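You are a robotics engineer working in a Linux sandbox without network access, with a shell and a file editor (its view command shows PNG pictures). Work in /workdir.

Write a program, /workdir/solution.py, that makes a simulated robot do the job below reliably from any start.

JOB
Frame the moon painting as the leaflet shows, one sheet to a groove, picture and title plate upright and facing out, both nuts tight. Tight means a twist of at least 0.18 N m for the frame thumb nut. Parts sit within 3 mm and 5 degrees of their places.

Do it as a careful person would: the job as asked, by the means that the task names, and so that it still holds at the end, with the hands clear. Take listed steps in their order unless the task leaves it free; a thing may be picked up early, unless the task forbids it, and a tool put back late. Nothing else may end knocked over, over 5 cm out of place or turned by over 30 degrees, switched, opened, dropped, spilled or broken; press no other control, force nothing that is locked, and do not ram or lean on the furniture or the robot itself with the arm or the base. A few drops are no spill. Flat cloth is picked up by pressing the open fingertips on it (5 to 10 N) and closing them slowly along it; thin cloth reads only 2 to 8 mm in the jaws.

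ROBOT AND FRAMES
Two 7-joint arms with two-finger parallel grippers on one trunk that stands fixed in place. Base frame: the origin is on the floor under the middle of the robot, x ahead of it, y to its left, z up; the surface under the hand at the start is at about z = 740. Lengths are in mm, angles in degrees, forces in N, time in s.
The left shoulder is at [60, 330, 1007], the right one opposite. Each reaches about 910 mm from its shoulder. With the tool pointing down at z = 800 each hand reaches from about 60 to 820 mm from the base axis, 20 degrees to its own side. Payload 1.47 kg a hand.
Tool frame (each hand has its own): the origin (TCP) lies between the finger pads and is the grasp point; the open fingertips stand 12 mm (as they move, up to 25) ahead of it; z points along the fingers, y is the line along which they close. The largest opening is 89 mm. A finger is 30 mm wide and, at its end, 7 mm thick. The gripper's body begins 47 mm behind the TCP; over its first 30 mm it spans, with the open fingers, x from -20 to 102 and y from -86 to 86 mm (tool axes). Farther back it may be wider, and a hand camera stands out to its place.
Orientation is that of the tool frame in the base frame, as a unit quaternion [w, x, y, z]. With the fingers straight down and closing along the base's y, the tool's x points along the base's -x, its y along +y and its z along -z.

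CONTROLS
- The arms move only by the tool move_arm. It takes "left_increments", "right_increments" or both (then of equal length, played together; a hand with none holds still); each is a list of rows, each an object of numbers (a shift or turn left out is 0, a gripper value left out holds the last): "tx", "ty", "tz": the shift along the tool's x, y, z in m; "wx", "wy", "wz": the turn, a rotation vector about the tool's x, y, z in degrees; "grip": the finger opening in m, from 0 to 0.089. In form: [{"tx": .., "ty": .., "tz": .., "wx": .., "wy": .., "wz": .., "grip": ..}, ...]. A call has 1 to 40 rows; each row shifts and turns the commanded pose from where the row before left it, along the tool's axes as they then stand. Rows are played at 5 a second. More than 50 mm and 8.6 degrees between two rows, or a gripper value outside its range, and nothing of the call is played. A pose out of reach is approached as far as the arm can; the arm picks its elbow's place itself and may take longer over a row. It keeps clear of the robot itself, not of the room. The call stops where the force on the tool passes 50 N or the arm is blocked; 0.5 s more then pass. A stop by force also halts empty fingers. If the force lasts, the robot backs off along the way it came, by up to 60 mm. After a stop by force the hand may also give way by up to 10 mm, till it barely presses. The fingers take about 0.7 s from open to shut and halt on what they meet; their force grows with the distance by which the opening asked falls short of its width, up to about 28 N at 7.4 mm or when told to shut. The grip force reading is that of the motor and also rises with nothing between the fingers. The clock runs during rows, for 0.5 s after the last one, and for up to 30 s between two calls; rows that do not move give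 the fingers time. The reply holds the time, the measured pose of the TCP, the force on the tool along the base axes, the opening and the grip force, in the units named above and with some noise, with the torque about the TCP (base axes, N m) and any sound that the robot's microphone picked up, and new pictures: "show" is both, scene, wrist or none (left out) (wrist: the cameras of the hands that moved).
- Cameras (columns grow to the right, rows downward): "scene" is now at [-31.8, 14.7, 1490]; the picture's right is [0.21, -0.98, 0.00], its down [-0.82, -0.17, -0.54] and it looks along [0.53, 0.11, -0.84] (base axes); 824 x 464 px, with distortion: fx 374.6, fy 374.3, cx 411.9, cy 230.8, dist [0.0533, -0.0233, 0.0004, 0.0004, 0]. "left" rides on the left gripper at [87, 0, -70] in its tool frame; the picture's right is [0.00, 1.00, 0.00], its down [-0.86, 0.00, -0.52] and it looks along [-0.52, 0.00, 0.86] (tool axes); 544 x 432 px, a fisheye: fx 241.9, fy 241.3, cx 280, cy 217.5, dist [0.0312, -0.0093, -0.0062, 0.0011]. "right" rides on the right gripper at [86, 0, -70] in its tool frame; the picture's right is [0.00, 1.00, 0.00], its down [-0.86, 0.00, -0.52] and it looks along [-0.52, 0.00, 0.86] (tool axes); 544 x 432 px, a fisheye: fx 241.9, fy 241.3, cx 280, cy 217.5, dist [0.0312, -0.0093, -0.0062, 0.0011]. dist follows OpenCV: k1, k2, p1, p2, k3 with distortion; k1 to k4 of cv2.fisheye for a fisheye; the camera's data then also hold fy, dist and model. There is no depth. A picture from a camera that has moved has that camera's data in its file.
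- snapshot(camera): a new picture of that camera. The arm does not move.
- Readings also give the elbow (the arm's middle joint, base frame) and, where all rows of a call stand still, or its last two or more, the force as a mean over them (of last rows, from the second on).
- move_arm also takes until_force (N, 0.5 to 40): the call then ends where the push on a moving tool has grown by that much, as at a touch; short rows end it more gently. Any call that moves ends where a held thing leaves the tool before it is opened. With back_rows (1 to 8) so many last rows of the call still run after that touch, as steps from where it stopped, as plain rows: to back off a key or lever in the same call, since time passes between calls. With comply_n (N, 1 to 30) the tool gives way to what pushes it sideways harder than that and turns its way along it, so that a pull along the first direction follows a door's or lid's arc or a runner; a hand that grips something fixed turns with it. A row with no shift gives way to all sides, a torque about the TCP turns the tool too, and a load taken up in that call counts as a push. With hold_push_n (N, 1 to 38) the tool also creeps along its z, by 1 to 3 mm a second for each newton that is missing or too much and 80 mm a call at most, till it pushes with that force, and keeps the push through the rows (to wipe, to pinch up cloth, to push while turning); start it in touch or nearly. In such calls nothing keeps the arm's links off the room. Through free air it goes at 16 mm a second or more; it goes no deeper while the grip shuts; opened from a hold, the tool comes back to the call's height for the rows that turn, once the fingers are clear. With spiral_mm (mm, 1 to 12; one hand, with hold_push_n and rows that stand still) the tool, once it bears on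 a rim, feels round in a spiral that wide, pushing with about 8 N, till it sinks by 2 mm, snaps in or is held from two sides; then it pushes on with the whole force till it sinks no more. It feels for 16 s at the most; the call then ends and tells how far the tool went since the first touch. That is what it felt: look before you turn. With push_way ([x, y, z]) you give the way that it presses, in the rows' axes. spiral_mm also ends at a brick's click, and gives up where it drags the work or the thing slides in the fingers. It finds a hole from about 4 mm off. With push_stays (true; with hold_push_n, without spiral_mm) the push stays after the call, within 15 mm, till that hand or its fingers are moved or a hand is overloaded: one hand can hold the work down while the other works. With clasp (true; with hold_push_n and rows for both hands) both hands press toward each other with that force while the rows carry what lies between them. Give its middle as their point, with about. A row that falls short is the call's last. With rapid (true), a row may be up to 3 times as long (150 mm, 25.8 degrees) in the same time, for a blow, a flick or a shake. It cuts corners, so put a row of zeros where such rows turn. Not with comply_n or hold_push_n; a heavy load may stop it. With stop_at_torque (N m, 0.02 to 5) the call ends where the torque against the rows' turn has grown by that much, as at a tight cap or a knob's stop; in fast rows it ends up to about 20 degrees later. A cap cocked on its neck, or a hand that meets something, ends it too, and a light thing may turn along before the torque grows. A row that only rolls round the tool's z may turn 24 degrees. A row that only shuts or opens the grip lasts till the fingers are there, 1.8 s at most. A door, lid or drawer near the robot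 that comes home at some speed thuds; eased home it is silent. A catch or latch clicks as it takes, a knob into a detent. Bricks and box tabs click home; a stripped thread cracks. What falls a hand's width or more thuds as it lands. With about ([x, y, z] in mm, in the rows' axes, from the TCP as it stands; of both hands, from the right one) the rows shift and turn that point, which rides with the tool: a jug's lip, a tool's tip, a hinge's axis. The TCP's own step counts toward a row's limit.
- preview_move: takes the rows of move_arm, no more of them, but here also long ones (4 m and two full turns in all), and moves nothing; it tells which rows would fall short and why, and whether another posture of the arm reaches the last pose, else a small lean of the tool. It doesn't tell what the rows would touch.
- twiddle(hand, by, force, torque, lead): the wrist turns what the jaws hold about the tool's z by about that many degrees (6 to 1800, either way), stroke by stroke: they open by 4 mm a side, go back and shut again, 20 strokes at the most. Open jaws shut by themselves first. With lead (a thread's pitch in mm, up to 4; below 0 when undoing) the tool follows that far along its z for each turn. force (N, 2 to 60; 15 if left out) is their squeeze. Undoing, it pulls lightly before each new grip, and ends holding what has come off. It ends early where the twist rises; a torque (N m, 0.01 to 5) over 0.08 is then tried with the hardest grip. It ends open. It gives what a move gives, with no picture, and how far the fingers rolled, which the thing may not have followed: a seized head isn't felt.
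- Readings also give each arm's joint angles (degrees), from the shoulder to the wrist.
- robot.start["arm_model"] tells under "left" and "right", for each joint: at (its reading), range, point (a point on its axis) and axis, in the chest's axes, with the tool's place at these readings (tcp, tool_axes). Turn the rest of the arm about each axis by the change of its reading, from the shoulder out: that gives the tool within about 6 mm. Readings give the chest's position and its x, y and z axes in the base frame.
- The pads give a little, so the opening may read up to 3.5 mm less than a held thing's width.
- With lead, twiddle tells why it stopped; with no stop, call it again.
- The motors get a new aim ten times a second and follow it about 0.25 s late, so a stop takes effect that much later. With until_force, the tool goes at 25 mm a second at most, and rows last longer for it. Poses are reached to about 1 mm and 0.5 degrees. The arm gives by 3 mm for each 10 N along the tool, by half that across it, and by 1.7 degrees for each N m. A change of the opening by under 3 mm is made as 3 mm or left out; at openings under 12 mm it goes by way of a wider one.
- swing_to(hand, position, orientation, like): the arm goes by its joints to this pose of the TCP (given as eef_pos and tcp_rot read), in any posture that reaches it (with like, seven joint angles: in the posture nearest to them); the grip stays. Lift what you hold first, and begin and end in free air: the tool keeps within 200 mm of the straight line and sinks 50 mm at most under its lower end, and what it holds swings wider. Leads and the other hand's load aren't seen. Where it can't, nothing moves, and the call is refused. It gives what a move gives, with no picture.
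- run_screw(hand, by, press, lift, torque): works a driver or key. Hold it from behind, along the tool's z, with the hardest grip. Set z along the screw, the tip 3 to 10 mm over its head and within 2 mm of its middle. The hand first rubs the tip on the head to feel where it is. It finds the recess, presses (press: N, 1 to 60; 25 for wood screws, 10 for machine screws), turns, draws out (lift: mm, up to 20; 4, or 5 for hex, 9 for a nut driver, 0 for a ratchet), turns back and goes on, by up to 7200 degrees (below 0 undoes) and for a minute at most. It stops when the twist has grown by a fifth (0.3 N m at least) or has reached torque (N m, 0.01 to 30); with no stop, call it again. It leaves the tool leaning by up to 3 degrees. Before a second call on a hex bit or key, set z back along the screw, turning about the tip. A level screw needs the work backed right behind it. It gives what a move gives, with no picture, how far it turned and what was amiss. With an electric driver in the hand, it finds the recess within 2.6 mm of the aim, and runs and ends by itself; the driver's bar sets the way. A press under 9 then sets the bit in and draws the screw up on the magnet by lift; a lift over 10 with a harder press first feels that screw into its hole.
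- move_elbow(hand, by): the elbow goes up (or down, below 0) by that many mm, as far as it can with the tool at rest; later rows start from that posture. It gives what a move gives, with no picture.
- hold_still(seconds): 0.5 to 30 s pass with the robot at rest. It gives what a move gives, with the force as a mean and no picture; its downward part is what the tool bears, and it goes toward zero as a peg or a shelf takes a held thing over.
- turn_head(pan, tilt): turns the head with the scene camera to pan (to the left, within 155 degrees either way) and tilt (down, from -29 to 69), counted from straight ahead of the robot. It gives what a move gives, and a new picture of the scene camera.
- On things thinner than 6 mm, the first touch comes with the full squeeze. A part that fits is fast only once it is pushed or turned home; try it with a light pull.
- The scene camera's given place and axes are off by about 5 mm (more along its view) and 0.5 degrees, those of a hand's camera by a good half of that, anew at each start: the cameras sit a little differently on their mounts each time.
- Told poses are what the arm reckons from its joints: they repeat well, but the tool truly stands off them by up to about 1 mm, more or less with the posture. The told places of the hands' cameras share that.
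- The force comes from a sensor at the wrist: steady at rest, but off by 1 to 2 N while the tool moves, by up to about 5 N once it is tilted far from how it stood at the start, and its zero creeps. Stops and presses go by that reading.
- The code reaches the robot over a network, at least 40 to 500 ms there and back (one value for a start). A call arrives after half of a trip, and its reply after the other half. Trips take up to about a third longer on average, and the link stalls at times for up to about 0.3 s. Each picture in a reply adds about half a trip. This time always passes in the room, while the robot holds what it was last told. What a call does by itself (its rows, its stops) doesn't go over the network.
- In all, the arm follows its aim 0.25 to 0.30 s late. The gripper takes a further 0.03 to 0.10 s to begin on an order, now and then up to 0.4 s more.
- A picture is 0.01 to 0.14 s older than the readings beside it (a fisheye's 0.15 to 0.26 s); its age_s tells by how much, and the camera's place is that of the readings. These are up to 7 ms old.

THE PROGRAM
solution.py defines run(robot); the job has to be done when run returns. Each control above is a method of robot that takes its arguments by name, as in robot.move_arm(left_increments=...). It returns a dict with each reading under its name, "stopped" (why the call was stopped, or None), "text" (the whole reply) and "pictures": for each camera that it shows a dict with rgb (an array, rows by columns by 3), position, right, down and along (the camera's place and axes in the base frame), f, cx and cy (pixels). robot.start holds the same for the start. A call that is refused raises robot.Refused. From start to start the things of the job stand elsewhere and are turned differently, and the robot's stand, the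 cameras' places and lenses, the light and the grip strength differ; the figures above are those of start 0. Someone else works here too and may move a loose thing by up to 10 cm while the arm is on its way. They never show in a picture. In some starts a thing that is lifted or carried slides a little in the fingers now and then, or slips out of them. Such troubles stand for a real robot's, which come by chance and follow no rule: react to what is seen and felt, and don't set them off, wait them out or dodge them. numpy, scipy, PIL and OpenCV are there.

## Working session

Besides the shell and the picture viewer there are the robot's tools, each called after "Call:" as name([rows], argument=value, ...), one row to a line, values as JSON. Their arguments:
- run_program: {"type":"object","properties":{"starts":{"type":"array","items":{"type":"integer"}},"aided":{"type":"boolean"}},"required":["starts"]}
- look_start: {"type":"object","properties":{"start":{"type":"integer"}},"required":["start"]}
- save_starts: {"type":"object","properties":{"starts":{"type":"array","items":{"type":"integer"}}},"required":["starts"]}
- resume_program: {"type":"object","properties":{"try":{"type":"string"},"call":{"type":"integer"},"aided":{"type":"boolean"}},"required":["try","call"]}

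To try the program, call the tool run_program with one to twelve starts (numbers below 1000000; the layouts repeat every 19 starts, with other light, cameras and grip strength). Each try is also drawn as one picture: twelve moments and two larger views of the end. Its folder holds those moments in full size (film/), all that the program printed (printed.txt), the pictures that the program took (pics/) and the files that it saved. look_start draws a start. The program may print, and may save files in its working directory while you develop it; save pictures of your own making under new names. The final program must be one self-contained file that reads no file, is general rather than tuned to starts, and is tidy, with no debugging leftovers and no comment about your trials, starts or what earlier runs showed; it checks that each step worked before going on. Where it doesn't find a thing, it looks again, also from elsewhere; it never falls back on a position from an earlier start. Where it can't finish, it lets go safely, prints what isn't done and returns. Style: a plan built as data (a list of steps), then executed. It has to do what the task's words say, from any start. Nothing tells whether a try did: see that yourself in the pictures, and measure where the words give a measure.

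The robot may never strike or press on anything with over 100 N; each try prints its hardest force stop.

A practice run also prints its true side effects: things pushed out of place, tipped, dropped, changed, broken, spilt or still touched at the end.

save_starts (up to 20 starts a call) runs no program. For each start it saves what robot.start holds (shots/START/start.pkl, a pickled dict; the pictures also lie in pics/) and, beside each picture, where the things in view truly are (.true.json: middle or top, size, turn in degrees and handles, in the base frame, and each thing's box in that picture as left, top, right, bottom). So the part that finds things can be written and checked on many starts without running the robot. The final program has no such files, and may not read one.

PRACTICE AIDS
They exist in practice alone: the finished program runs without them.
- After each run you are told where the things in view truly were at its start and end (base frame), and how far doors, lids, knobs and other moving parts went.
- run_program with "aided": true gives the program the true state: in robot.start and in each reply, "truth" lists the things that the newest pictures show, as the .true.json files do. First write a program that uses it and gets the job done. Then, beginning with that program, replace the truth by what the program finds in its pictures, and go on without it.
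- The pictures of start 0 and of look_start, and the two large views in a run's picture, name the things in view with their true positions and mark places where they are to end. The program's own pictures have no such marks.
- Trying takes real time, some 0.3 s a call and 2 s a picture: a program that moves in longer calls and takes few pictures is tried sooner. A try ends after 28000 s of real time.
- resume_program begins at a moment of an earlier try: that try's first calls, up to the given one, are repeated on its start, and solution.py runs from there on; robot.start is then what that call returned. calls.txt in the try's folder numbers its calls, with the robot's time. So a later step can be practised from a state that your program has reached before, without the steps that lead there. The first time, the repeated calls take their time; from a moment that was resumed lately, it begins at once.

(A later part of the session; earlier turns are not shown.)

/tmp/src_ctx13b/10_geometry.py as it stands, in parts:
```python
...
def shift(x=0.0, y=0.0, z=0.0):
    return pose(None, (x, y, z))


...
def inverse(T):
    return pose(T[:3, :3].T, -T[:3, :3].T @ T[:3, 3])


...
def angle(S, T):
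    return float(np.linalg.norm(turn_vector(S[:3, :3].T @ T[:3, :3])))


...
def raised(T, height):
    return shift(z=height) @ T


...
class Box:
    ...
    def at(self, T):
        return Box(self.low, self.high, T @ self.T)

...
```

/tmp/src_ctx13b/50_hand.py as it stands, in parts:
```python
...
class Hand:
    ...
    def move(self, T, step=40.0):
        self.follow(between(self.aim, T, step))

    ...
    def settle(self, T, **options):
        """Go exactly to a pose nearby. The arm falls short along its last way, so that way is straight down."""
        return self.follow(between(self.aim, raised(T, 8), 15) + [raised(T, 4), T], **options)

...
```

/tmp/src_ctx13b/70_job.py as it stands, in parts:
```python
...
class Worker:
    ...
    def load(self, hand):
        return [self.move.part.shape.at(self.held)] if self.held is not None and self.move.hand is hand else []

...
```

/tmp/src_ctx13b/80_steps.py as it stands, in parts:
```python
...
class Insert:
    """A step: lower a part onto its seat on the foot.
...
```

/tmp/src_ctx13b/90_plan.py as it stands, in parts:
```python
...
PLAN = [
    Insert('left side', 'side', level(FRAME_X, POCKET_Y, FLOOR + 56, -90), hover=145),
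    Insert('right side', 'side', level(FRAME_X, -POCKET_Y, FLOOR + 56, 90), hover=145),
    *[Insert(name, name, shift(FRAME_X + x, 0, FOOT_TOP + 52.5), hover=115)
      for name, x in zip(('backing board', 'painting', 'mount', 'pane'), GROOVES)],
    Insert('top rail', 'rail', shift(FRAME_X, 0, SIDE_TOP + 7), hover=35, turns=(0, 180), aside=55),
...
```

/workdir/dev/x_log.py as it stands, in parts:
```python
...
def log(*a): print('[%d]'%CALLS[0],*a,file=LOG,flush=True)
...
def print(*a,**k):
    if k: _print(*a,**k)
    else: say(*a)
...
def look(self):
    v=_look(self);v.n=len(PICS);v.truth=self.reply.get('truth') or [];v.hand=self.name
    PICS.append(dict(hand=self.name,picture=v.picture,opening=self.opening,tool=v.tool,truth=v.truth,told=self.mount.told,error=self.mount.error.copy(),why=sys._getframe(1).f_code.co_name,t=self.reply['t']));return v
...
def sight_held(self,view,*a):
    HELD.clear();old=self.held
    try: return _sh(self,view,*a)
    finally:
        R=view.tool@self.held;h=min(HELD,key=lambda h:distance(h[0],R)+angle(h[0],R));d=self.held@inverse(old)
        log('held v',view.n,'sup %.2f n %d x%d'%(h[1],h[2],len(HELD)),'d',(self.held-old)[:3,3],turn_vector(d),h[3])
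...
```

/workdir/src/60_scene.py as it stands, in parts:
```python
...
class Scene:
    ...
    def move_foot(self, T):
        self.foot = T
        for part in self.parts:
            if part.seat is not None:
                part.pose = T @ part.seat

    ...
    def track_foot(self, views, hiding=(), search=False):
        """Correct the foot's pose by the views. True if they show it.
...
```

```bash
cd /workdir && python3 - <<'E'
from PIL import Image, ImageDraw
L=[(119,n) for n in (287,289,291,357,425,490,492,558)]+[(115,232),(115,234)]
import glob
f=sorted(glob.glob('runs/044_start115/pics/30*_left.png'));print(f)
L+=[(115,int(x.split('/')[-1][:3])) for x in f[:2]]
out=Image.new('RGB',(4*480,3*400))
for i,(s,n) in enumerate(L):
    im=Image.open(f'runs/044_start{s}/pics/{n:03d}_left.png').convert('RGB').crop((40,0,520,400))
    ImageDraw.Draw(im).text((4,4),f'{s} {n}',fill=(255,255,0))
    out.paste(im,(480*(i%4),400*(i//4)))
out.save('/tmp/railv.png')
E
grep -n "FRAME_EDGES\s*=" -B12 -A12 solution.py; grep -n "def load" -A14 solution.py; grep -n "def sight_held" -A50 solution.py; grep -n "^class Fit" -A75 solution.py; grep -n "^class Term" -A60 solution.py
```

```text
['runs/044_start115/pics/302_left.png']
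306-PLATE_STAND = Stand(-115, -190, 20, 5)
307-FIXTURES = ([box for stand in (*SHEET_STANDS, PLATE_STAND) for box in stand.boxes]
308-            + [Box((102, y - 3, 0), (108, y + 3, 22)) for y in (170, -170)])
309-LEAFLET = Shape(Box((0, -210, 0), (3, 210, 297), turn(Y, 27)), None)
310-
311-FOOT_ON_BOARD, FOOT_TOP, SIDE_TOP, RAIL_TOP = shift(30), 21.5, 128.0, 142.0
312-FRAME_X, ROD_Y, ROD_TOP, POCKET_Y = 8.0, 83.8, 153.0, 81.8
313-SLOT_X, FLOOR = -32.1, 16.0                         # pockets and slot have their floor at the same height
314-GROOVES = (9.75, 3.25, -3.25, -9.75)                # from the back of the frame to its front
315-FOOT = Shape(Box((-45, -110, 0), (45, 110, FOOT_TOP)),
316-             rim(0, 0, FOOT_TOP, 44.85, 109.9, 4)
317-             + rim(SLOT_X, 0, FOOT_TOP, 1.75, 31.25, 4).where(lambda x, y, z: abs(y) < 31))
318:FRAME_EDGES = sum((post(FRAME_X, y, 80, ROD_TOP, 2.5, 3) for y in (ROD_Y, -ROD_Y)), FOOT.edges)
319-RODS = [Box((FRAME_X - 3, y - 3, FLOOR), (FRAME_X + 3, y + 3, ROD_TOP)) for y in (ROD_Y, -ROD_Y)]
320-
321-# A side has its grooves toward +x and their mouths at +z. A nut has its head at +z and a collar under it.
322-# The sheets and the plate face toward -x.
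323-SIDE = Shape(centred(25, 36, 112), both_ends(circle(-2, 0, 56, 3.5, 16))
324-             + box_edges(centred(25, 36, 112), 3).where(lambda x, y, z: (x < 12) | (abs(y) > 13)))
325-SHEET = Shape(centred(2.4, 148, 105), box_edges(centred(2.4, 148, 105), 5))
326-RAIL = Shape(centred(40, 196, 14),
327-             both_ends(rim(0, 0, 7, 19.9, 97.9, 4) + circle(0, ROD_Y, 7, 2.9, 16) + circle(0, -ROD_Y, 7, 2.9, 16)))
328-NUT_HEAD = circle(0, 0, 7, 12.7, 24, flare=0) + underneath(circle(0, 0, 2, 12.9, 24, flare=0))
329-NUT = Shape(centred(26, 26, 14),
330-            NUT_HEAD + post(0, 0, -2, 7, 13, 3) + circle(0, 0, 7, 12.5, 32) + both_ends(circle(0, 0, 7, 2.45, 12))
1683:    def load(self, hand):
1684-        return [self.move.part.shape.at(self.held)] if self.held is not None and self.move.hand is hand else []
1685-
1686-    def other(self, hand):
1687-        return self.hands[hand is self.hands[0]]
1688-
1689-    def bulk(self, hand):
1690-        """Boxes round a hand and what it holds."""
1691-        return [box.at(hand.pose) for box in gripper_boxes(hand.opening) + self.load(hand)]
1692-
1693-    def travel(self, hand, goal):
1694-        """Bring a hand to a pose, the other one out of its way. False if there is no way."""
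1695-        self.park(self.other(hand))
1696-        return self.go(hand, goal)
1697-
1807:    def sight_held(self, view):
1808-        """Correct the held part's pose in the fingers."""
1809-        tool, shape = view.tool, self.move.part.shape
1810-        pivot, hiding = tool @ shift(z=15), self.scene.blockers(self.move.part)
1811-        spread, best = LOOSENESS.get(shape, (2, 1, 1.5, 0.2, 1.5, 0.2)), (0.0, None)
1812-        reaches = (3, 2, 2) if shape is SHEET else (10, 7, 4, 3, 2, 2)
1813-        if shape is SHEET:
1814-            normal, middle = self.held[:3, 0], self.held[:3, 3]
1815-            self.held = shift(y=jaw_middle(view) - normal @ (middle - 15 * Z) / normal[1]) @ self.held
1816-        for x, down, by in SLIDES[:{SHEET: 1, NUT: 3}.get(shape)]:
1817-            start = raised(pivot @ nudge((x, 0, 0, 0, by, 0)) @ inverse(pivot) @ tool @ self.held, -down)
1818-            T, fit = locate(shape.edges, start, [view], hiding, spread, reaches, pivot)
1819-            if fit.support > best[0] + 0.08:
1820-                best = (fit.support, T)
1821-            if best[0] > 0.72:
1822-                break
1823-        support, T = best
1824-        if support > 0.4:
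1825-            self.held = inverse(tool) @ (slid_from(tool @ self.held, T, view.eye) if shape is NUT else T)
1826-
1827-    # Choosing how to take a part
1828-
1829-    def room(self, tools, part, opening, heights):
1830-        """For each pose, the gripper's least gap to other things up to a height over it; none on the ground."""
1831-        boxes, obstacles = gripper_boxes(opening), self.scene.obstacles(part)
1832-        room = 30.0 * (clearance(tools, boxes, self.scene.grounds(), 2.0) > 1.2)
1833-        for share in np.linspace(0, 1, 6):
1834-            if (still := room > 0).any():
1835-                gaps = clearance(backed_off(tools, share * heights)[still], boxes, obstacles, 15.0)
1836-                room[still] = np.minimum(room[still], gaps)
1837-        return room
1838-
1839-    def pick_costs(self, part, poses, grasp):
1840-        """For each hand, what it costs to grip the part so at each of these poses; infinite where it cannot."""
1841-        tools = poses @ grasp.entry
1842-        if tools[:, 2, 2].min() > -0.45:
1843-            return np.full((2, len(poses)), np.inf)
1844-        standoffs = highest(part.shape, poses) + STANDOFF - tools[:, 2, 3]
1845-        above = backed_off(tools, standoffs)
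1846-        costs = np.array([np.maximum(hand.effort(tools), hand.effort(above)) for hand in self.hands])
1847-        if (within := costs.min(0) < np.inf).any():
1848-            room = self.room(tools[within], part, grasp.opening, standoffs[within])
1849-            room *= clearance(tools[within], finger_boxes(grasp.span), self.scene.grounds(), 2.0) > 0.7
1850-            costs[:, within] += np.where(room > 3, 4 * ramp(room, 12, 3), np.inf)
1851-        return costs + grasp.cost + 3 * np.abs(tools[:, 2, 1])
1852-
1853-    def has_room(self, move, release):
1854-        """Whether the hand has room where it has lifted the part, and where it lets go at a height over the goal."""
1855-        lifted, end = move.lift @ move.pick, raised(move.goal @ move.grasp.T, release)
1856-        return (self.room(end[None], move.part, move.grasp.width + 14, 60)[0] > 4
1857-                and self.room(lifted[None], move.part, move.grasp.width, 0)[0] > 3)
499:class Fit:
500-    """The unknowns x that lay the terms' edges on those of the pictures. spread is their likely size.
501-
502-    The support is the share of the count of visible edge points that then lie on an edge of a picture.
503-    """
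504-
505-    def __init__(self, terms, spread, reaches=(8, 5, 3, 2, 2)):
506-        spread = np.asarray(spread, float)
507-        self.x = np.zeros(len(spread))
508-        for reach in reaches:
509-            for term in terms:
510-                term.match(self.x, reach)
511-            slopes = np.vstack([self.slopes(term) for term in terms])
512-            trust = np.concatenate([term.strength for term in terms])
513-            misses, start = np.concatenate([term.misses(self.x) for term in terms]), self.x
514-            for scale in (0.6 * reach, 0.35 * reach, 0.25 * reach, 0.25 * reach):
515-                weights = trust / (1 + ((misses + slopes @ (self.x - start)) / scale) ** 2) ** 2 / (1 + scale) ** 2
516-                normal = slopes.T @ (slopes * weights[:, None]) + np.diag(spread ** -2.0)
517-                self.x = start - np.linalg.solve(normal, slopes.T @ (weights * misses) + start / spread ** 2)
518-        hits = np.concatenate([term.strength * (np.abs(term.misses(self.x)) < 0.9) for term in terms])
519-        self.count, self.support = len(hits), float(hits.sum() / max(len(hits), 1))
520-
521-    def slopes(self, term):
522-        base, T = term.misses(self.x), term.where(self.x)
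523-        slopes = np.zeros((len(base), len(self.x)))
524-        for i, step in enumerate(np.eye(len(self.x)) * 0.01):
525-            if not np.array_equal(term.where(self.x + step), T):
526-                slopes[:, i] = (term.misses(self.x + step) - base) / 0.01
527-        return slopes
528-
529-
530-# ---------------------------------------------------------------- finding the board
531-
532-def find_board(views):
533-    """The board's rough pose: the rectangle that is least warm against the table round it. None if there is none."""
534-    points = grid(np.arange(-100, 1000, 4), np.arange(-900, 1000, 4), [TABLE_HEIGHT - BOARD.low[2]])[:, :, 0]
535-    total, count = np.zeros((2, *points.shape[:2]), np.float32)
536-    for view in views:
537-        rgb = sample(view.rgb, view.project(points)) + 4.0
538-        seen = view.shows(points)
539-        total += seen * np.clip((rgb[..., 0] - rgb[..., 2]) / rgb.sum(2), -0.05, 0.25)
540-        count += seen
541-    patch = grid(np.arange(-400, 401, 4), np.arange(-460, 461, 4), [0])[:, :, 0]
542-    best = (0.04, None)
543-    for yaw in range(-30, 31):
544-        off = (np.abs(place(turn(Z, -yaw), patch)) - BOARD.half)[..., :2].max(2)
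545-        rings = [np.float32((off * side > 2) & (off * side < 16)) for side in (1, -1)]
546-        (outside, seen_out), (inside, seen_in) = (
547-            [cv2.filter2D(np.float32(plan), -1, ring / ring.sum(), borderType=cv2.BORDER_CONSTANT)
548-             for plan in (total / np.maximum(count, 1), count > 0)] for ring in rings)
549-        score = (outside / (seen_out + 0.01) - inside / (seen_in + 0.01)) * np.minimum(seen_out, seen_in)
550-        where = np.unravel_index(score.argmax(), score.shape)
551-        if score[where] > best[0]:
552-            best = (score[where], level(*points[where], yaw))
553-    return best[1]
554-
555-
556-def calibrate(views, board):
557-    """Fit the board, the foot and the mounts of the hand cameras to the views. Gives the two poses and the support.
558-
559-    The unknowns are four for the board, three for the foot, six for each mount and three for each view.
560-    """
561-    mounts = list(dict.fromkeys(view.mount for view in views))
562-    first_view = 7 + 6 * len(mounts)
563-
564-    def board_at(x):
565-        return board @ level(*x[:4])
566-
567-    def foot_at(x):
568-        return foot @ level(*x[4:6], x[2], x[6])
569-
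570-    def in_view(number, thing_at):
571-        view = views[number]
572-        own, slip = 7 + 6 * mounts.index(view.mount), first_view + 3 * number
573-        return lambda x: inverse(shift(*x[slip:slip + 3]) @ view.camera @ nudge(x[own:own + 6])) @ thing_at(x)
574-
465:class Term:
466-    """Edges to be matched in one view. where(x) is the thing's pose in the camera's frame for the unknowns x."""
467-
468-    def __init__(self, view, edges, where, blockers):
469-        self.view, self.edges, self.where, self.blockers = view, edges, where, blockers
470-        self.points = self.normals = self.found = self.strength = None
471-
472-    def match(self, x, reach):
473-        """Look for the picture's edge across each model edge, up to reach pixels away."""
474-        view, T = self.view, self.where(x)
475-        points, along = self.edges.seen_from(inverse(T)[:3, 3])
476-        keep = view.shows(place(view.camera @ T, points), self.blockers)
477-        self.points, along = points[keep], along[keep]
478-        centres = view.pixels(place(T, self.points))
479-        along = unit(view.pixels(place(T, self.points + 0.2 * along)) - centres)
480-        self.normals = along[:, ::-1] * (1, -1)
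481-        steps = np.arange(-reach - 1.0, reach + 1.01, 0.5)
482-        spots = centres[:, None] + steps[:, None] * self.normals[:, None]
483-        profile = sum(sample(view.lab, spots + d * along[:, None]) for d in (-1.5, -0.5, 0.5, 1.5)) / 4
484-        slope = np.linalg.norm((profile[:, 3:] - profile[:, :-3]) * LAB_WEIGHTS, axis=2) / 1.5
485-        slope = np.concatenate([slope[:, :1], (slope[:, 1:] + slope[:, :-1]) / 2, slope[:, -1:]], 1)
486-        steps = steps[1:-1]
487-        peak = (slope[:, 1:-1] >= slope[:, :-2]) & (slope[:, 1:-1] > slope[:, 2:])
488-        merit = peak * np.minimum(slope[:, 1:-1], 8 + 0.2 * slope[:, 1:-1]) / (1 + (steps[1:-1] / reach) ** 2)
489-        best, rows = merit.argmax(1) + 1, np.arange(len(centres))
490-        before, at, after = (slope[rows, best + d] for d in (-1, 0, 1))
491-        offset = steps[best] + 0.25 * np.clip((before - after) / np.minimum(before - 2 * at + after, -1e-6), -1, 1)
492-        self.found = centres + offset[:, None] * self.normals
493-        self.strength = ramp(at, 1.0, 4.0) * (merit.max(1, initial=0) > 0)
494-
495-    def misses(self, x):
496-        return ((self.view.pixels(place(self.where(x), self.points)) - self.found) * self.normals).sum(1)
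497-
498-
499-class Fit:
500-    """The unknowns x that lay the terms' edges on those of the pictures. spread is their likely size.
501-
502-    The support is the share of the count of visible edge points that then lie on an edge of a picture.
503-    """
504-
505-    def __init__(self, terms, spread, reaches=(8, 5, 3, 2, 2)):
506-        spread = np.asarray(spread, float)
507-        self.x = np.zeros(len(spread))
508-        for reach in reaches:
509-            for term in terms:
510-                term.match(self.x, reach)
511-            slopes = np.vstack([self.slopes(term) for term in terms])
512-            trust = np.concatenate([term.strength for term in terms])
513-            misses, start = np.concatenate([term.misses(self.x) for term in terms]), self.x
514-            for scale in (0.6 * reach, 0.35 * reach, 0.25 * reach, 0.25 * reach):
515-                weights = trust / (1 + ((misses + slopes @ (self.x - start)) / scale) ** 2) ** 2 / (1 + scale) ** 2
516-                normal = slopes.T @ (slopes * weights[:, None]) + np.diag(spread ** -2.0)
517-                self.x = start - np.linalg.solve(normal, slopes.T @ (weights * misses) + start / spread ** 2)
518-        hits = np.concatenate([term.strength * (np.abs(term.misses(self.x)) < 0.9) for term in terms])
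519-        self.count, self.support = len(hits), float(hits.sum() / max(len(hits), 1))
520-
521-    def slopes(self, term):
522-        base, T = term.misses(self.x), term.where(self.x)
523-        slopes = np.zeros((len(base), len(self.x)))
524-        for i, step in enumerate(np.eye(len(self.x)) * 0.01):
525-            if not np.array_equal(term.where(self.x + step), T):
```

View /tmp/railv.png

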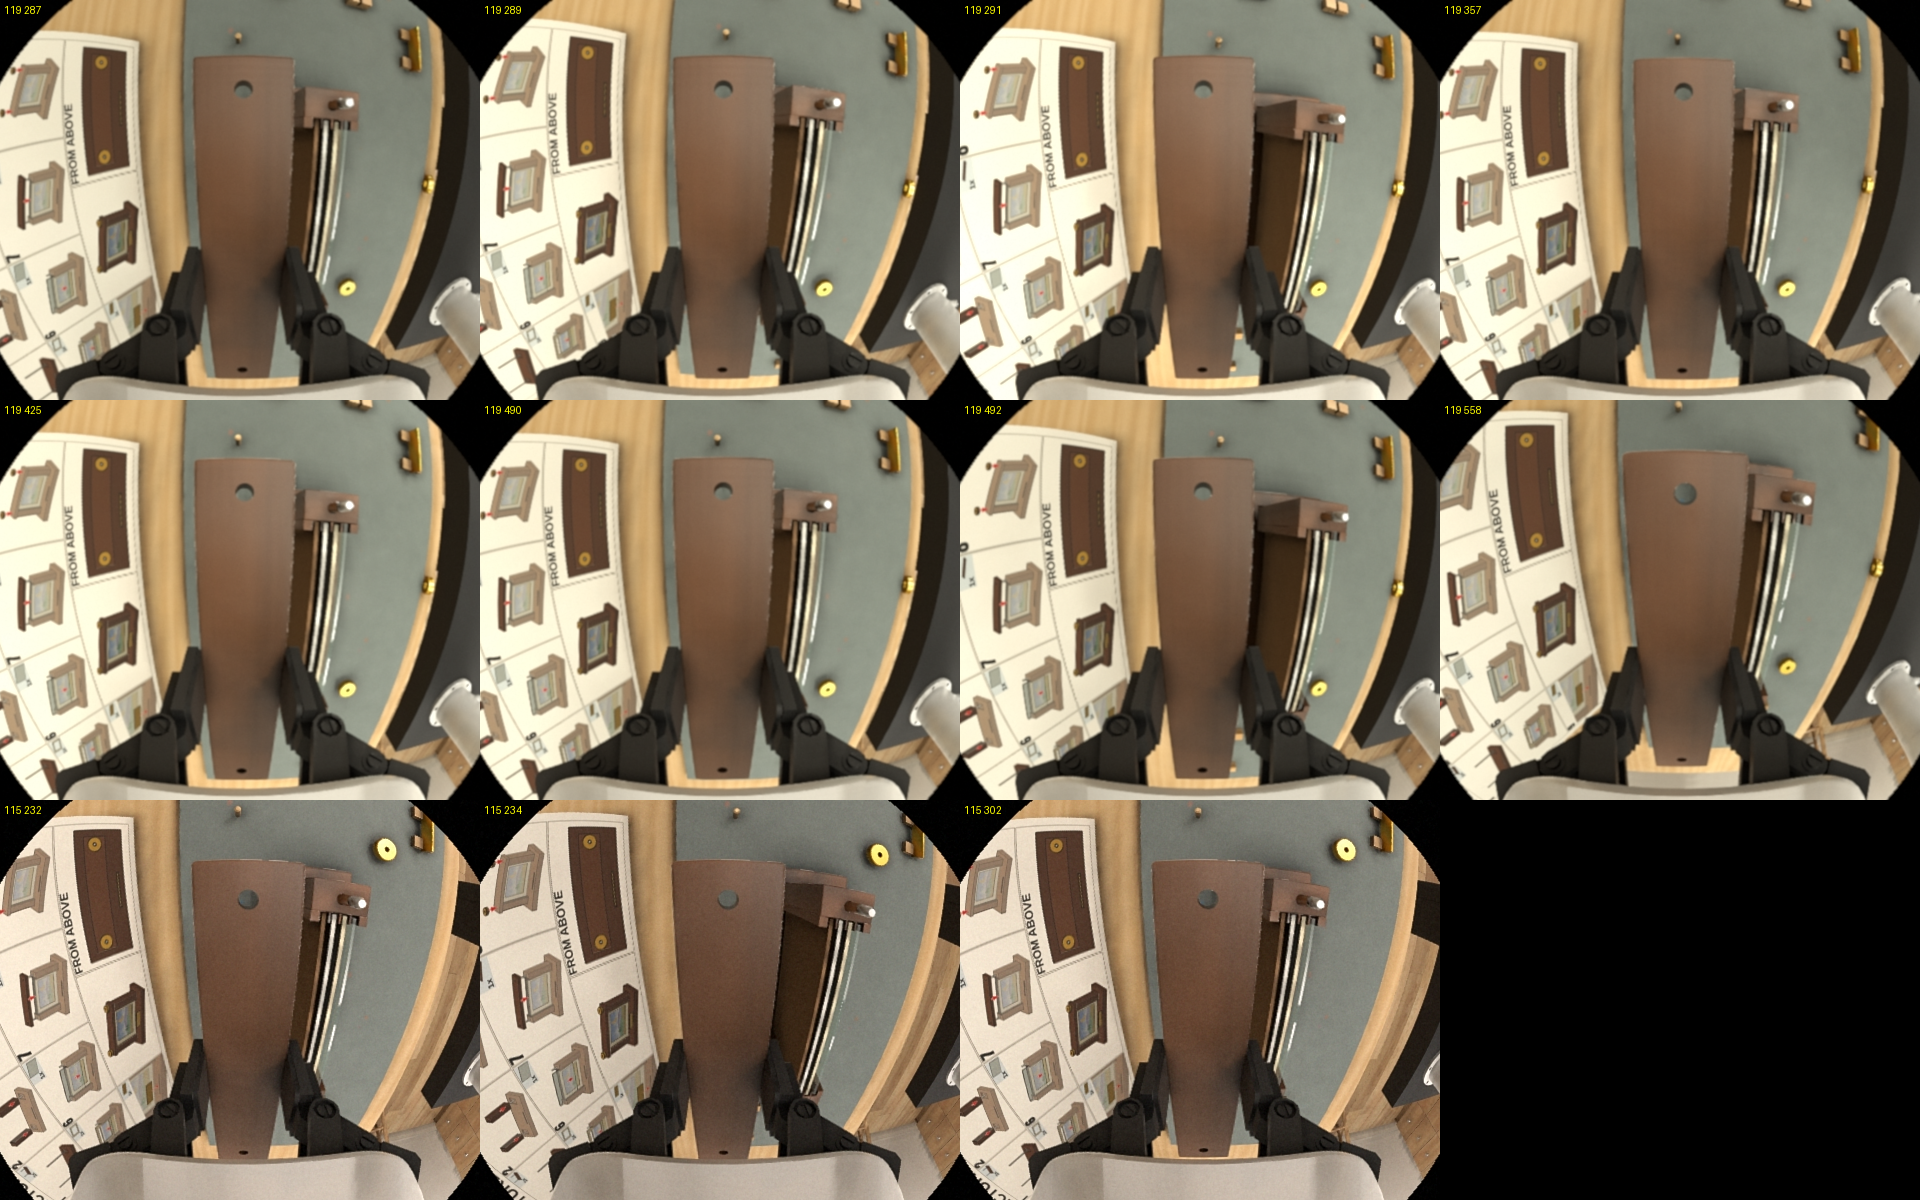

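```bash
cd /workdir && cp solution.py /tmp/solution_run044.py && cat dev/build.sh; cat dev/x_log.py; sed -n 70,120p dev/dv.py; grep -n "def carry" -A22 solution.py; grep -n "def take" -A40 solution.py; grep -n "def settle" -A18 solution.py; grep -n "def choose" -A40 solution.py; cat dev/ed.py
```

```text
#!/bin/bash
# build.sh [extra files]: concatenate the sources into solution.py
cd /workdir; cat src/*.py "$@" > solution.py; python3 -m py_compile solution.py && wc -l solution.py


import pickle, sys, time, traceback
np.set_printoptions(precision=1,suppress=True,linewidth=200)
LOG=open('log.txt','w');ALL=open('all.txt','w');PICS=[];REC=[];CALLS=[0];W=[];T0=time.time()
def log(*a): print('[%d]'%CALLS[0],*a,file=LOG,flush=True)
_print=print
def say(*a): _print(*a); _print('[%d] SAY'%CALLS[0],*a,file=LOG,flush=True)
def print(*a,**k):
    if k: _print(*a,**k)
    else: say(*a)
_call=Hand.call
def call(self,control,**k):
    try: return _call(self,control,**k)
    finally:
        CALLS[0]+=1;r=self.reply;rows=k.get(self.name+'_increments',[])
        _print(CALLS[0],self.name[0],sys._getframe(2).f_code.co_name,sys._getframe(3).f_code.co_name,len(rows),np.round(self.pose[:3,3],1).tolist(),np.round(turn_vector(self.pose@DOWN),2).tolist(),self.reading('joint angles').round().tolist(),file=ALL,flush=True)
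        if r.get('stopped') or r.get('sound') or control!='move_arm' or 'until_force' in k or 'hold_push_n' in k or 'stop_at_torque' in k or np.linalg.norm(self.reading('contact_force'))>5 or self.reading('elbow')[2]<1000 or any('grip' in q for q in rows):
            log('  t%.0f'%r['t'],self.name[0],control[:4],len(rows),' '.join('%s=%s'%(q[:6],k[q]) for q in k if 'increments' not in q and q not in('hand','push_way','position','orientation')),'p',self.pose[:3,3],'F',self.reading('contact_force'),'T',self.reading('wrist_torque').round(2).tolist(),'op',self.opening,'elb %.0f'%self.reading('elbow')[2],(r.get('stopped') or '').replace('the force on the tool changed by as much as was asked','TOUCH').replace(' (left hand)','').replace(' (right hand)','').split('; the commanded')[0][:150],r.get('sound') or '')
Hand.call=call
_look=Hand.look
def look(self):
    v=_look(self);v.n=len(PICS);v.truth=self.reply.get('truth') or [];v.hand=self.name
    PICS.append(dict(hand=self.name,picture=v.picture,opening=self.opening,tool=v.tool,truth=v.truth,told=self.mount.told,error=self.mount.error.copy(),why=sys._getframe(1).f_code.co_name,t=self.reply['t']));return v
Hand.look=look
SHAPES={'SIDE':SIDE,'RAIL':RAIL,'NUT':NUT,'SHEET':SHEET,'PLATE':PLATE,'FOOT':FOOT}
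_locate=locate
def locate(edges,T,views,blockers,spread,reaches=(8,5,3,2,2),pivot=None):
    R,fit=_locate(edges,T,views,blockers,spread,reaches,pivot);who=sys._getframe(1).f_code.co_name
    if who=='fit_from': who='foot/'+sys._getframe(2+(sys._getframe(2).f_code.co_name=='<listcomp>')+1).f_code.co_name
    if who not in('pin_down','find_flat') and views:
        name=next((n for n,s in SHAPES.items() if s.edges is edges),'FOOT' if who.startswith('foot') else 'other');d=inverse(T)@R;e=''
        C=R@shift(z=77) if name=='FOOT' else R
        ts=[t for t in getattr(views[-1],'truth',[]) if np.linalg.norm(C[:3,3]-t['centre'])<25 and 'board' not in t['name'][8:] or t['name']=='backing board' and np.linalg.norm(C[:3,3]-t['centre'])<25]
        if ts:
            t=min(ts,key=lambda t:np.linalg.norm(C[:3,3]-t['centre']));e='err %s tilt %.1f/%d'%(C[:3,3]-t['centre'],min(tilt(R),180-tilt(R)),t['tilt'])
        if who=='in_stand' or sys._getframe(2).f_code.co_name=='in_stand': STAND.append((R,fit.support,fit.count,e))
        elif who=='sight_held': HELD.append((R,fit.support,fit.count,e))
        else: log(who,name,'v',[v.n for v in views if hasattr(v,'n')][:3],'sup %.2f n %d'%(fit.support,fit.count),'d',(R-T)[:3,3],'%.1f'%angle(R,T),e)
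        REC.append(dict(who=who,name=name,rows=edges.rows if name in('other','FOOT') and edges is not FRAME_EDGES else None,T=T,R=R,views=[getattr(v,'n',-1) for v in views],blockers=[(b.low,b.high,b.T) for b in blockers],spread=spread,reaches=reaches,pivot=pivot,support=fit.support))
    return R,fit
HELD=[]
_sh=Worker.sight_held
def sight_held(self,view,*a):
    HELD.clear();old=self.held
    try: return _sh(self,view,*a)
    finally:
        R=view.tool@self.held;h=min(HELD,key=lambda h:distance(h[0],R)+angle(h[0],R));d=self.held@inverse(old)
        log('held v',view.n,'sup %.2f n %d x%d'%(h[1],h[2],len(HELD)),'d',(self.held-old)[:3,3],turn_vector(d),h[3])
Worker.sight_held=sight_held
STAND=[]
_is=Scene.in_stand
def in_stand(self,part,views):
    STAND.clear();T,s=_is(self,part,views);h=max(STAND,key=lambda h:h[1])
    log('stand',part.name,[v.n for v in views][:3],'sup',[round(h[1],2) for h in STAND],'d',(T-part.pose)[:3,3],h[3]);return T,s
Scene.in_stand=in_stand
_bp=Insert.bearing_point
def bearing_point(self,w,free):
    r=_bp(self,w,free);log('BEARS %.0f'%r,(w.move.hand.wrench-free).round(2).tolist());return r
Insert.bearing_point=bearing_point
_lo=Insert.lower
def lower(self,w,seat):
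    r=_lo(self,w,seat);h=w.move.hand;log('LOWER',self.name,r,'aim',(seat-self.seat)[:2,3],'at',(inverse(w.scene.foot)@h.pose@w.held-self.seat)[:3,3],'turn',turn_vector(h.pose@w.held@inverse(w.scene.foot@seat)));return r
Insert.lower=lower
_take=Worker.take
def take(self,m):
    log('TAKE',m.part.name,m.hand.name,'lean %.0f>%.0f'%(tilt(m.pick@DOWN),tilt(m.stops[-1]@DOWN)),'slant %.0f op %.0f'%(angle(m.grasp.T,m.grasp.entry),m.grasp.opening),'feels'*m.grasp.feels,'w',m.grasp.width,'cost %.1f'%m.grasp.cost,'at',(inverse(self.scene.board)@m.part.pose)[:3,3],'tilt %.0f'%tilt(m.part.pose),'to',(inverse(self.scene.board)@m.goal)[:3,3],'t%.0f'%tilt(m.goal),'cpu %.0f'%time.process_time());return _take(self,m)
Worker.take=take
_fl=Scene.find_loose
def find_loose(self,views):
    r=_fl(self,views);log('FOUND',[(p.name,(inverse(self.board)@p.pose)[:3,3].round().tolist(),round(float(tilt(p.pose))),bool(p.sure)) for p in self.parts if p.seat is None and p.shape is not SHEET and not p.stand],'missing',r);return r
Scene.find_loose=find_loose
TN={'backing board':'backing board','painting':'moon painting','mount':'window mount','pane':'acrylic pane','plate':'title plate'}
_ff=Scene.find_flat
def find_flat(self,part,views,scatters=()):
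    T0=part.pose;r=_ff(self,part,views,scatters);t=[t for v in views for t in v.truth if t['name']==TN[part.name]]
    log('FLAT',part.name,r,'v',[v.n for v in views],'at',(inverse(self.board)@part.pose)[:3,3],'normal %.0f'%np.degrees(np.arccos(abs(part.pose[2,0]))),'stand'*bool(part.stand),t and 'err %s tilt %.0f/%d'%(part.pose[:3,3]-t[0]['centre'],tilt(part.pose),t[0]['tilt']))
    REC.append(dict(who='flat',name=part.name,T=T0,R=part.pose,views=[v.n for v in views],found=r));return r
Scene.find_flat=find_flat
_of=Scene.orient_flat
def orient_flat(self,part,views):
    _of(self,part,views);t=[t for v in views for t in v.truth if t['name']==TN[part.name]]
    if part.name in SIGNS: log('ORIENT',part.name,[round(float(SIGNS[part.name][0](v,part.pose,self.board)),2) for v in views if unit(part.pose[:3,3]-v.eye)@part.pose[:3,0]>0.3],'tilt %.0f/%s'%(tilt(part.pose),t and t[0]['tilt']),'facing %.1f'%(part.pose[:3,0]@self.board[:3,0]))
Scene.orient_flat=orient_flat
_ch=Worker.choose
def choose(self,parts,*a,**k):
    m=_ch(self,parts,*a,**k)
    if m is None and parts:
        log('NO MOVE',parts[0].name,len(a[1]));REC.append(dict(who='nomove',name=parts[0].name,views=[],foot=self.scene.foot,parts=[(p.name,p.pose,p.seat,p is parts[0]) for p in self.scene.parts]))
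    return m
Worker.choose=choose
_fn=Scene.find_near
def find_near(self,part,views):
    r=_fn(self,part,views);ts=[t for v in views for t in v.truth if np.linalg.norm(part.pose[:3,3]-t['centre'])<20]
    t=ts and min(ts,key=lambda t:np.linalg.norm(part.pose[:3,3]-t['centre']))
    log('NEAR',part.name,bool(r),'v',[v.n for v in views],'at',(inverse(self.board)@part.pose)[:3,3],'tilt %.0f'%tilt(part.pose),t and 'err %s /%d'%(part.pose[:3,3]-t['centre'],t['tilt']));return r
Scene.find_near=find_near
_init=Worker.__init__
def init(self,robot): _init(self,robot);W.append(self)
Worker.__init__=init
_run=run
def run(robot):
    try: _run(robot)
    except Exception: _print(traceback.format_exc()[-700:]);log(traceback.format_exc())
    sc=W[0].scene
    for p in PICS:
        p['picture']=dict(p['picture']);p['picture']['rgb']=cv2.imencode('.png',np.ascontiguousarray(p['picture']['rgb']))[1]
    pickle.dump(dict(pics=PICS,rec=REC,errors={h.name:h.mount.error for h in W[0].hands},board=sc and sc.board,foot=sc and sc.foot,leaflet=sc and sc.leaflet),open('rec.pkl','wb'))
    log('END real %.0f cpu %.0f pics %d'%(time.time()-T0,time.process_time(),len(PICS)))
        for it in range(5):
            N=a[:,:2].T@(a[:,:2]*w[:,None])+0.3*np.eye(2);s=np.linalg.solve(N,a[:,:2].T@(w*a[:,2]));r=a[:,:2]@s-a[:,2];w=1/(1+(r/0.5)**2)
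        print(k,len(a),'->',np.array(k[2])+s,'+-',0.4*np.sqrt(np.diag(np.linalg.inv(N))),'rms %.2f'%np.median(np.abs(r)))
def layout(s):
    th={}
    for c in ['scene','left','right']:
        for t in json.load(open(f'/workdir/shots/{s%19}/pics/000_{c}.true.json'))['things']: th[(t['name'],tuple(t['centre']))]=t
    return list(th.values())
_ls=load_survey
def load_survey(d):
    V,Ms,_=_ls(d);return V,Ms,layout(int(d.split('start')[1]))
SURVEYS={int(d.split('start')[1]):d for d in sorted(glob.glob('/workdir/runs/02[12]_start*'))}
def calibrated(s,redo=False):
    d=SURVEYS[s];V,Ms,tr=load_survey(d);W=[v for v in V if v.mount]
    if redo or not os.path.exists(d+'/cal.pkl'):
        B0=find_board(W);B,F,sup=calibrate(W,B0)
        pickle.dump((B,F,sup,{k:m.error for k,m in Ms.items()},B0),open(d+'/cal.pkl','wb'))
    B,F,sup,E,B0=pickle.load(open(d+'/cal.pkl','rb'))
    for k in E: Ms[k].error=E[k]
    return dict(V=W,Ms=Ms,tr=tr,B=B,F=F,sup=sup,B0=B0,scene=V[0])
def xyz(T): return np.r_[T[:3,3],heading(T[:3,0])]
def why(w,part,T,opening,heights):
    poses=[backed_off(T,h) for h in heights];boxes=gripper_boxes(opening);obs=w.scene.obstacles(part)+w.scene.grounds()
    g=np.array([[clearance(poses,[b],[o]).min() for o in obs] for b in boxes]);i,j=np.unravel_index(g.argmin(),g.shape)
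    return 'gap %.1f box %d vs %s at %s'%(g.min(),i,(2*obs[j].half).round(),(inverse(w.scene.board)@obs[j].middle)[:3,3].round())
class LazyViews:
    def __init__(s,R): s.R=R;s.Ms={};s.c={}
    def __len__(s): return len(s.R['pics'])
    def __getitem__(s,n):
        if isinstance(n,slice): return [s[i] for i in range(*n.indices(len(s)))]
        if n not in s.c:
            if len(s.c)>40: s.c.pop(next(iter(s.c)))
            p=s.R['pics'][n]
            if p['hand'] not in s.Ms:
                m=Mount.__new__(Mount);m.told=p['told'];m.error=s.R['errors'][p['hand']];s.Ms[p['hand']]=m
            pic=dict(p['picture']);pic['rgb']=cv2.imdecode(pic['rgb'],1)
            v=View(pic,s.Ms[p['hand']],p['opening'],p.get('tool'));v.n=n;v.truth=p['truth'];v.why=p['why'];v.t=p['t'];v.hand=p['hand'];s.c[n]=v
        return s.c[n]
def load_rec(d):
    d=glob.glob('/workdir/runs/'+d+'*')[0] if not os.path.isdir(d) else d
    R=pickle.load(open(d+'/rec.pkl','rb'));R['V']=LazyViews(R);return R
1927:    def carry(self, goal):
1928-        if not self.travel(self.move.hand, goal @ inverse(self.held)):
1929-            raise Trouble(f'there is no way to carry the {self.move.part.name}')
1930-
1931-    def part_with(self):
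1932-        """Note that the held part is held no more."""
1933-        part = self.move.part
1934-        part.pose = part.left_at = self.move.hand.pose @ self.held
1935-        self.held = None
1936-
1937-    def let_go(self):
1938-        """Open the fingers and draw them up, clear of the part."""
1939-        hand, part = self.move.hand, self.move.part
1940-        self.part_with()
1941-        hand.grip(min(self.move.grasp.width + (12 if part.shape is SHEET else 14), 89))
1942-        hand.rise(backed_off(hand.aim, highest(part.shape, part.pose) - hand.pose[2, 3] + 60))
1943-
1944-    def put_down(self, goal):
1945-        """Put the held part down at a goal other than its seat."""
1946-        scene, hand, part = self.scene, self.move.hand, self.move.part
1947-        stand = scene.stand_of(part.shape, goal)
1948-        self.carry(raised(goal, 30))
1949-        view = hand.look()
1884:    def take(self, move):
1885-        """Grip the part and lift it."""
1886-        part, hand, grasp = move.part, move.hand, move.grasp
1887-        self.move = move
1888-        self.failures.append((hand, move.pick))
1889-        self.approach(move)
1890-        off = step_of(inverse(hand.pose) @ move.pick)
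1891-        if grasp.feels and hand.touch(raised(hand.aim, -8), 2, 1):
1892-            hand.follow([raised(hand.aim, 1)])
1893-        hand.grip(0)
1894-        least = grasp.width - min(3.5, grasp.width / 2)
1895-        if not least < hand.opening < grasp.span + 2.5:
1896-            raise Missed(part, 'did not come between the fingers')
1897-        self.failures.pop()
1898-        hand.least_opening = least / 2
1899-        self.held = nudge(off * (1, 0, 1, 0, 1, 0)) @ inverse(grasp.T) @ shift(z=0.8 * (part.shape is NUT))
1900-        self.refuge = move.goal if part.shape in STANDS and not part.stand else hand.pose @ self.held
1901-        lift, part.stand = move.lift, None
1902-        hand.move(lift @ hand.aim, 8)
1903-
1904-    def approach(self, move):
1905-        """Bring the open fingers round the part, looking at it on the way."""
1906-        part, hand, grasp, views = move.part, move.hand, move.grasp, []
1907-        if abs(hand.opening - grasp.opening) > 3 and hand.pose[2, 3] > self.scene.board[2, 3] + 200:
1908-            hand.grip(grasp.opening)
1909-        for aside in (-60, 0) if part.shape is SHEET and part.stand else (0,):
1910-            over = shift(*aside * self.scene.board[:3, 0]) @ backed_off(move.pick, move.standoff)
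1911-            if not self.travel(hand, hand.within_reach(over, 5)):
1912-                raise Trouble(f'there is no way to the {part.name}')
1913-            if abs(hand.opening - grasp.opening) > 3:
1914-                hand.grip(grasp.opening)
1915-            views.append(hand.look())
1916-        self.sight(part, views)
1917-        hand.settle(backed_off(move.pick, move.standoff - 25))
1918-        if hand.touch(move.pick, 5, 4) and distance(hand.pose, move.pick) > 3:
1919-            raise Missed(part, 'is not free to be gripped')
1920-        if part.shape is not SHEET:
1921-            self.sight(part, [hand.look()])
1922-        if distance(hand.pose, move.pick) > 5:
1923-            raise Missed(part, 'has moved')
1924-        if distance(hand.pose, move.pick) > 1.5:
--
2036:    def take_note(self, trouble):
2037-        """Strike off the part that a trouble shows to be gone."""
2038-        if isinstance(trouble, Slipped) and self.held is not None:
2039-            self.part_with()
2040-            self.scene.lose(self.move.part)
2041-        elif isinstance(trouble, Missed):
2042-            self.scene.lose(trouble.part)
2043-
2044-    def put_back(self):
2045-        """Put down what is still held: in its refuge, or else on whatever is under it."""
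2046-        try:
2047-            self.put_down(self.refuge)
2048-        except Trouble as trouble:
2049-            if isinstance(trouble, Slipped) or self.held is None:
2050-                raise
2051-            self.move.hand.touch(raised(self.move.hand.aim, -400), 3, 5)
2052-            self.move.part.sure = False
2053-            self.let_go()
2054-
2055-    def recover(self):
2056-        """After a mishap: empty the hands, get them out and look for everything anew."""
2057-        if self.held is not None:
2058-            self.put_back()
2059-        for hand in self.hands:
2060-            self.withdraw(hand)
2061-        views = self.look_round(self.scene.board)
2062-        if self.scene.track_foot(views, search=True) and not self.scene.closed:
2063-            self.scene.check_sides(views)
2064-        self.find_parts(views)
2065-
2066-    def finish(self):
2067-        """Put down what is still held, and take the hands away."""
2068-        actions = [self.put_back] * (self.held is not None)
2069-        actions += [functools.partial(self.park, hand) for hand in self.hands]
2070-        for action in actions:
2071-            try:
2072-                action()
2073-            except Trouble as trouble:
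2074-                self.take_note(trouble)
2075-                print(f'While clearing the hands: {trouble}.')
2076-
1150:    def settle(self, T, **options):
1151-        """Go exactly to a pose nearby. The arm falls short along its last way, so that way is straight down."""
1152-        return self.follow(between(self.aim, raised(T, 8), 15) + [raised(T, 4), T], **options)
1153-
1154-    def touch(self, T, force, step=2.5):
1155-        """Go toward T until something pushes back with the force. True if it did."""
1156-        return self.follow(between(self.aim, T, step), until_force=force)
1157-
1158-    def press(self, force, poses=(), **options):
1159-        """Sink straight down until the tool bears with the force, and keep it so on the way through the poses."""
1160-        rows = rows_through(self.aim, poses) or [{}] * 3
1161-        self.play(rows, hold_push_n=float(force), push_way=list(-self.pose[2, :3]), **options)
1162-
1163-    def swing_to_rest(self):
1164-        like = [*self.posture, self.roll(self.rest)]
1165-        self.call('swing_to', hand=self.name, position=self.rest[:3, 3].tolist(), orientation=quaternion(self.rest),
1166-                  like=[float(joint) for joint in like])
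1167-
1168-    def ways(self, goal, boxes, obstacles, passed):
1859:    def choose(self, parts, grasps, goals, hover, release=0.0, goal_costs=0.0):
1860-        """The easiest move of one of the parts to one of the goals. None if there is none."""
1861-        for hand in self.hands:
1862-            if hand.wound_up:
1863-                self.park(hand)
1864-        options = []
1865-        for part, grasp in itertools.product(parts, grasps if len(goals) else ()):
1866-            for hand, cost in zip(self.hands, self.pick_costs(part, part.gripped_pose[None], grasp)[:, 0]):
1867-                if cost < np.inf:
1868-                    pick, ends = part.gripped_pose @ grasp.entry, goals @ grasp.T
1869-                    cost += sum(3 for other, T in self.failures
1870-                                if other is hand and distance(T, pick) < 15 and angle(T, pick) < 12)
1871-                    costs = cost + goal_costs + np.maximum(hand.effort(ends), hand.effort(raised(ends, hover)))
1872-                    options += [(costs[n], Move(part, hand, grasp, goals[n], hover))
1873-                                for n in np.argsort(costs)[:36] if costs[n] < np.inf]
1874-        options.sort(key=lambda option: option[0])
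1875-        clear = (move for _, move in options if self.has_room(move, release))
1876-        for move in itertools.islice(clear, 40):
1877-            self.park(self.other(move.hand))
1878-            if move.hand.can_visit(move.stops):
1879-                return move
1880-        return None
1881-
1882-    # Taking and letting go
1883-
1884-    def take(self, move):
1885-        """Grip the part and lift it."""
1886-        part, hand, grasp = move.part, move.hand, move.grasp
1887-        self.move = move
1888-        self.failures.append((hand, move.pick))
1889-        self.approach(move)
1890-        off = step_of(inverse(hand.pose) @ move.pick)
1891-        if grasp.feels and hand.touch(raised(hand.aim, -8), 2, 1):
1892-            hand.follow([raised(hand.aim, 1)])
1893-        hand.grip(0)
1894-        least = grasp.width - min(3.5, grasp.width / 2)
1895-        if not least < hand.opening < grasp.span + 2.5:
1896-            raise Missed(part, 'did not come between the fingers')
1897-        self.failures.pop()
1898-        hand.least_opening = least / 2
1899-        self.held = nudge(off * (1, 0, 1, 0, 1, 0)) @ inverse(grasp.T) @ shift(z=0.8 * (part.shape is NUT))
import re
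def sub(f,a,b,n=1):
    f='/workdir/src/'+f if '/' not in f else f
    import glob
    f=glob.glob(f+'*')[0]
    s=open(f).read()
    assert s.count(a)>=1,('missing',f,a[:60])
    assert n==0 or s.count(a)==n,('count',s.count(a),f,a[:60])
    open(f,'w').write(s.replace(a,b))
def between(f,a,b,new):
    import glob
    f=glob.glob('/workdir/src/'+f+'*')[0];s=open(f).read()
    i=s.index(a);j=s.index(b,i+1) if b else len(s)
    open(f,'w').write(s[:i]+new+s[j:])
```

```bash
cd /workdir && cat > dev/x_aside.py <<'E'


_lu=Insert.line_up
def line_up(self,w,seat):
    if self.name=='rail' and not getattr(self,'probed',0):
        self.probed=1;sc,h=w.scene,w.move.hand;keep=sc.foot.copy();first=True
        for a in (-130,-110,-90,55,90,110):
            h.settle(raised(keep@shift(a)@seat,self.hover)@inverse(w.held))
            v=h.look();n=len(REC)
            if first: w.sight_held(v);first=False
            n=len(REC);ok=sc.track_foot([v],[b.at(h.pose) for b in w.load(h)],search=True)
            t=[t for t in v.truth if t['name']=='frame foot']
            log('ASIDE',a,h.name,'v',v.n,ok,'first sup %.2f'%REC[n]['support'],'fits',len(REC)-n,'d',(inverse(keep)@sc.foot)[:3,3],'%.1f'%angle(keep,sc.foot),t and 'err %s'%((sc.foot@shift(z=77))[:3,3]-t[0]['centre']))
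            sc.move_foot(keep)
    return _lu(self,w,seat)
Insert.line_up=line_up
PLAN[6].aside=-110
del PLAN[7:]
E
dev/build.sh dev/x_log.py dev/x_aside.py
```

```text
2457 solution.py
```

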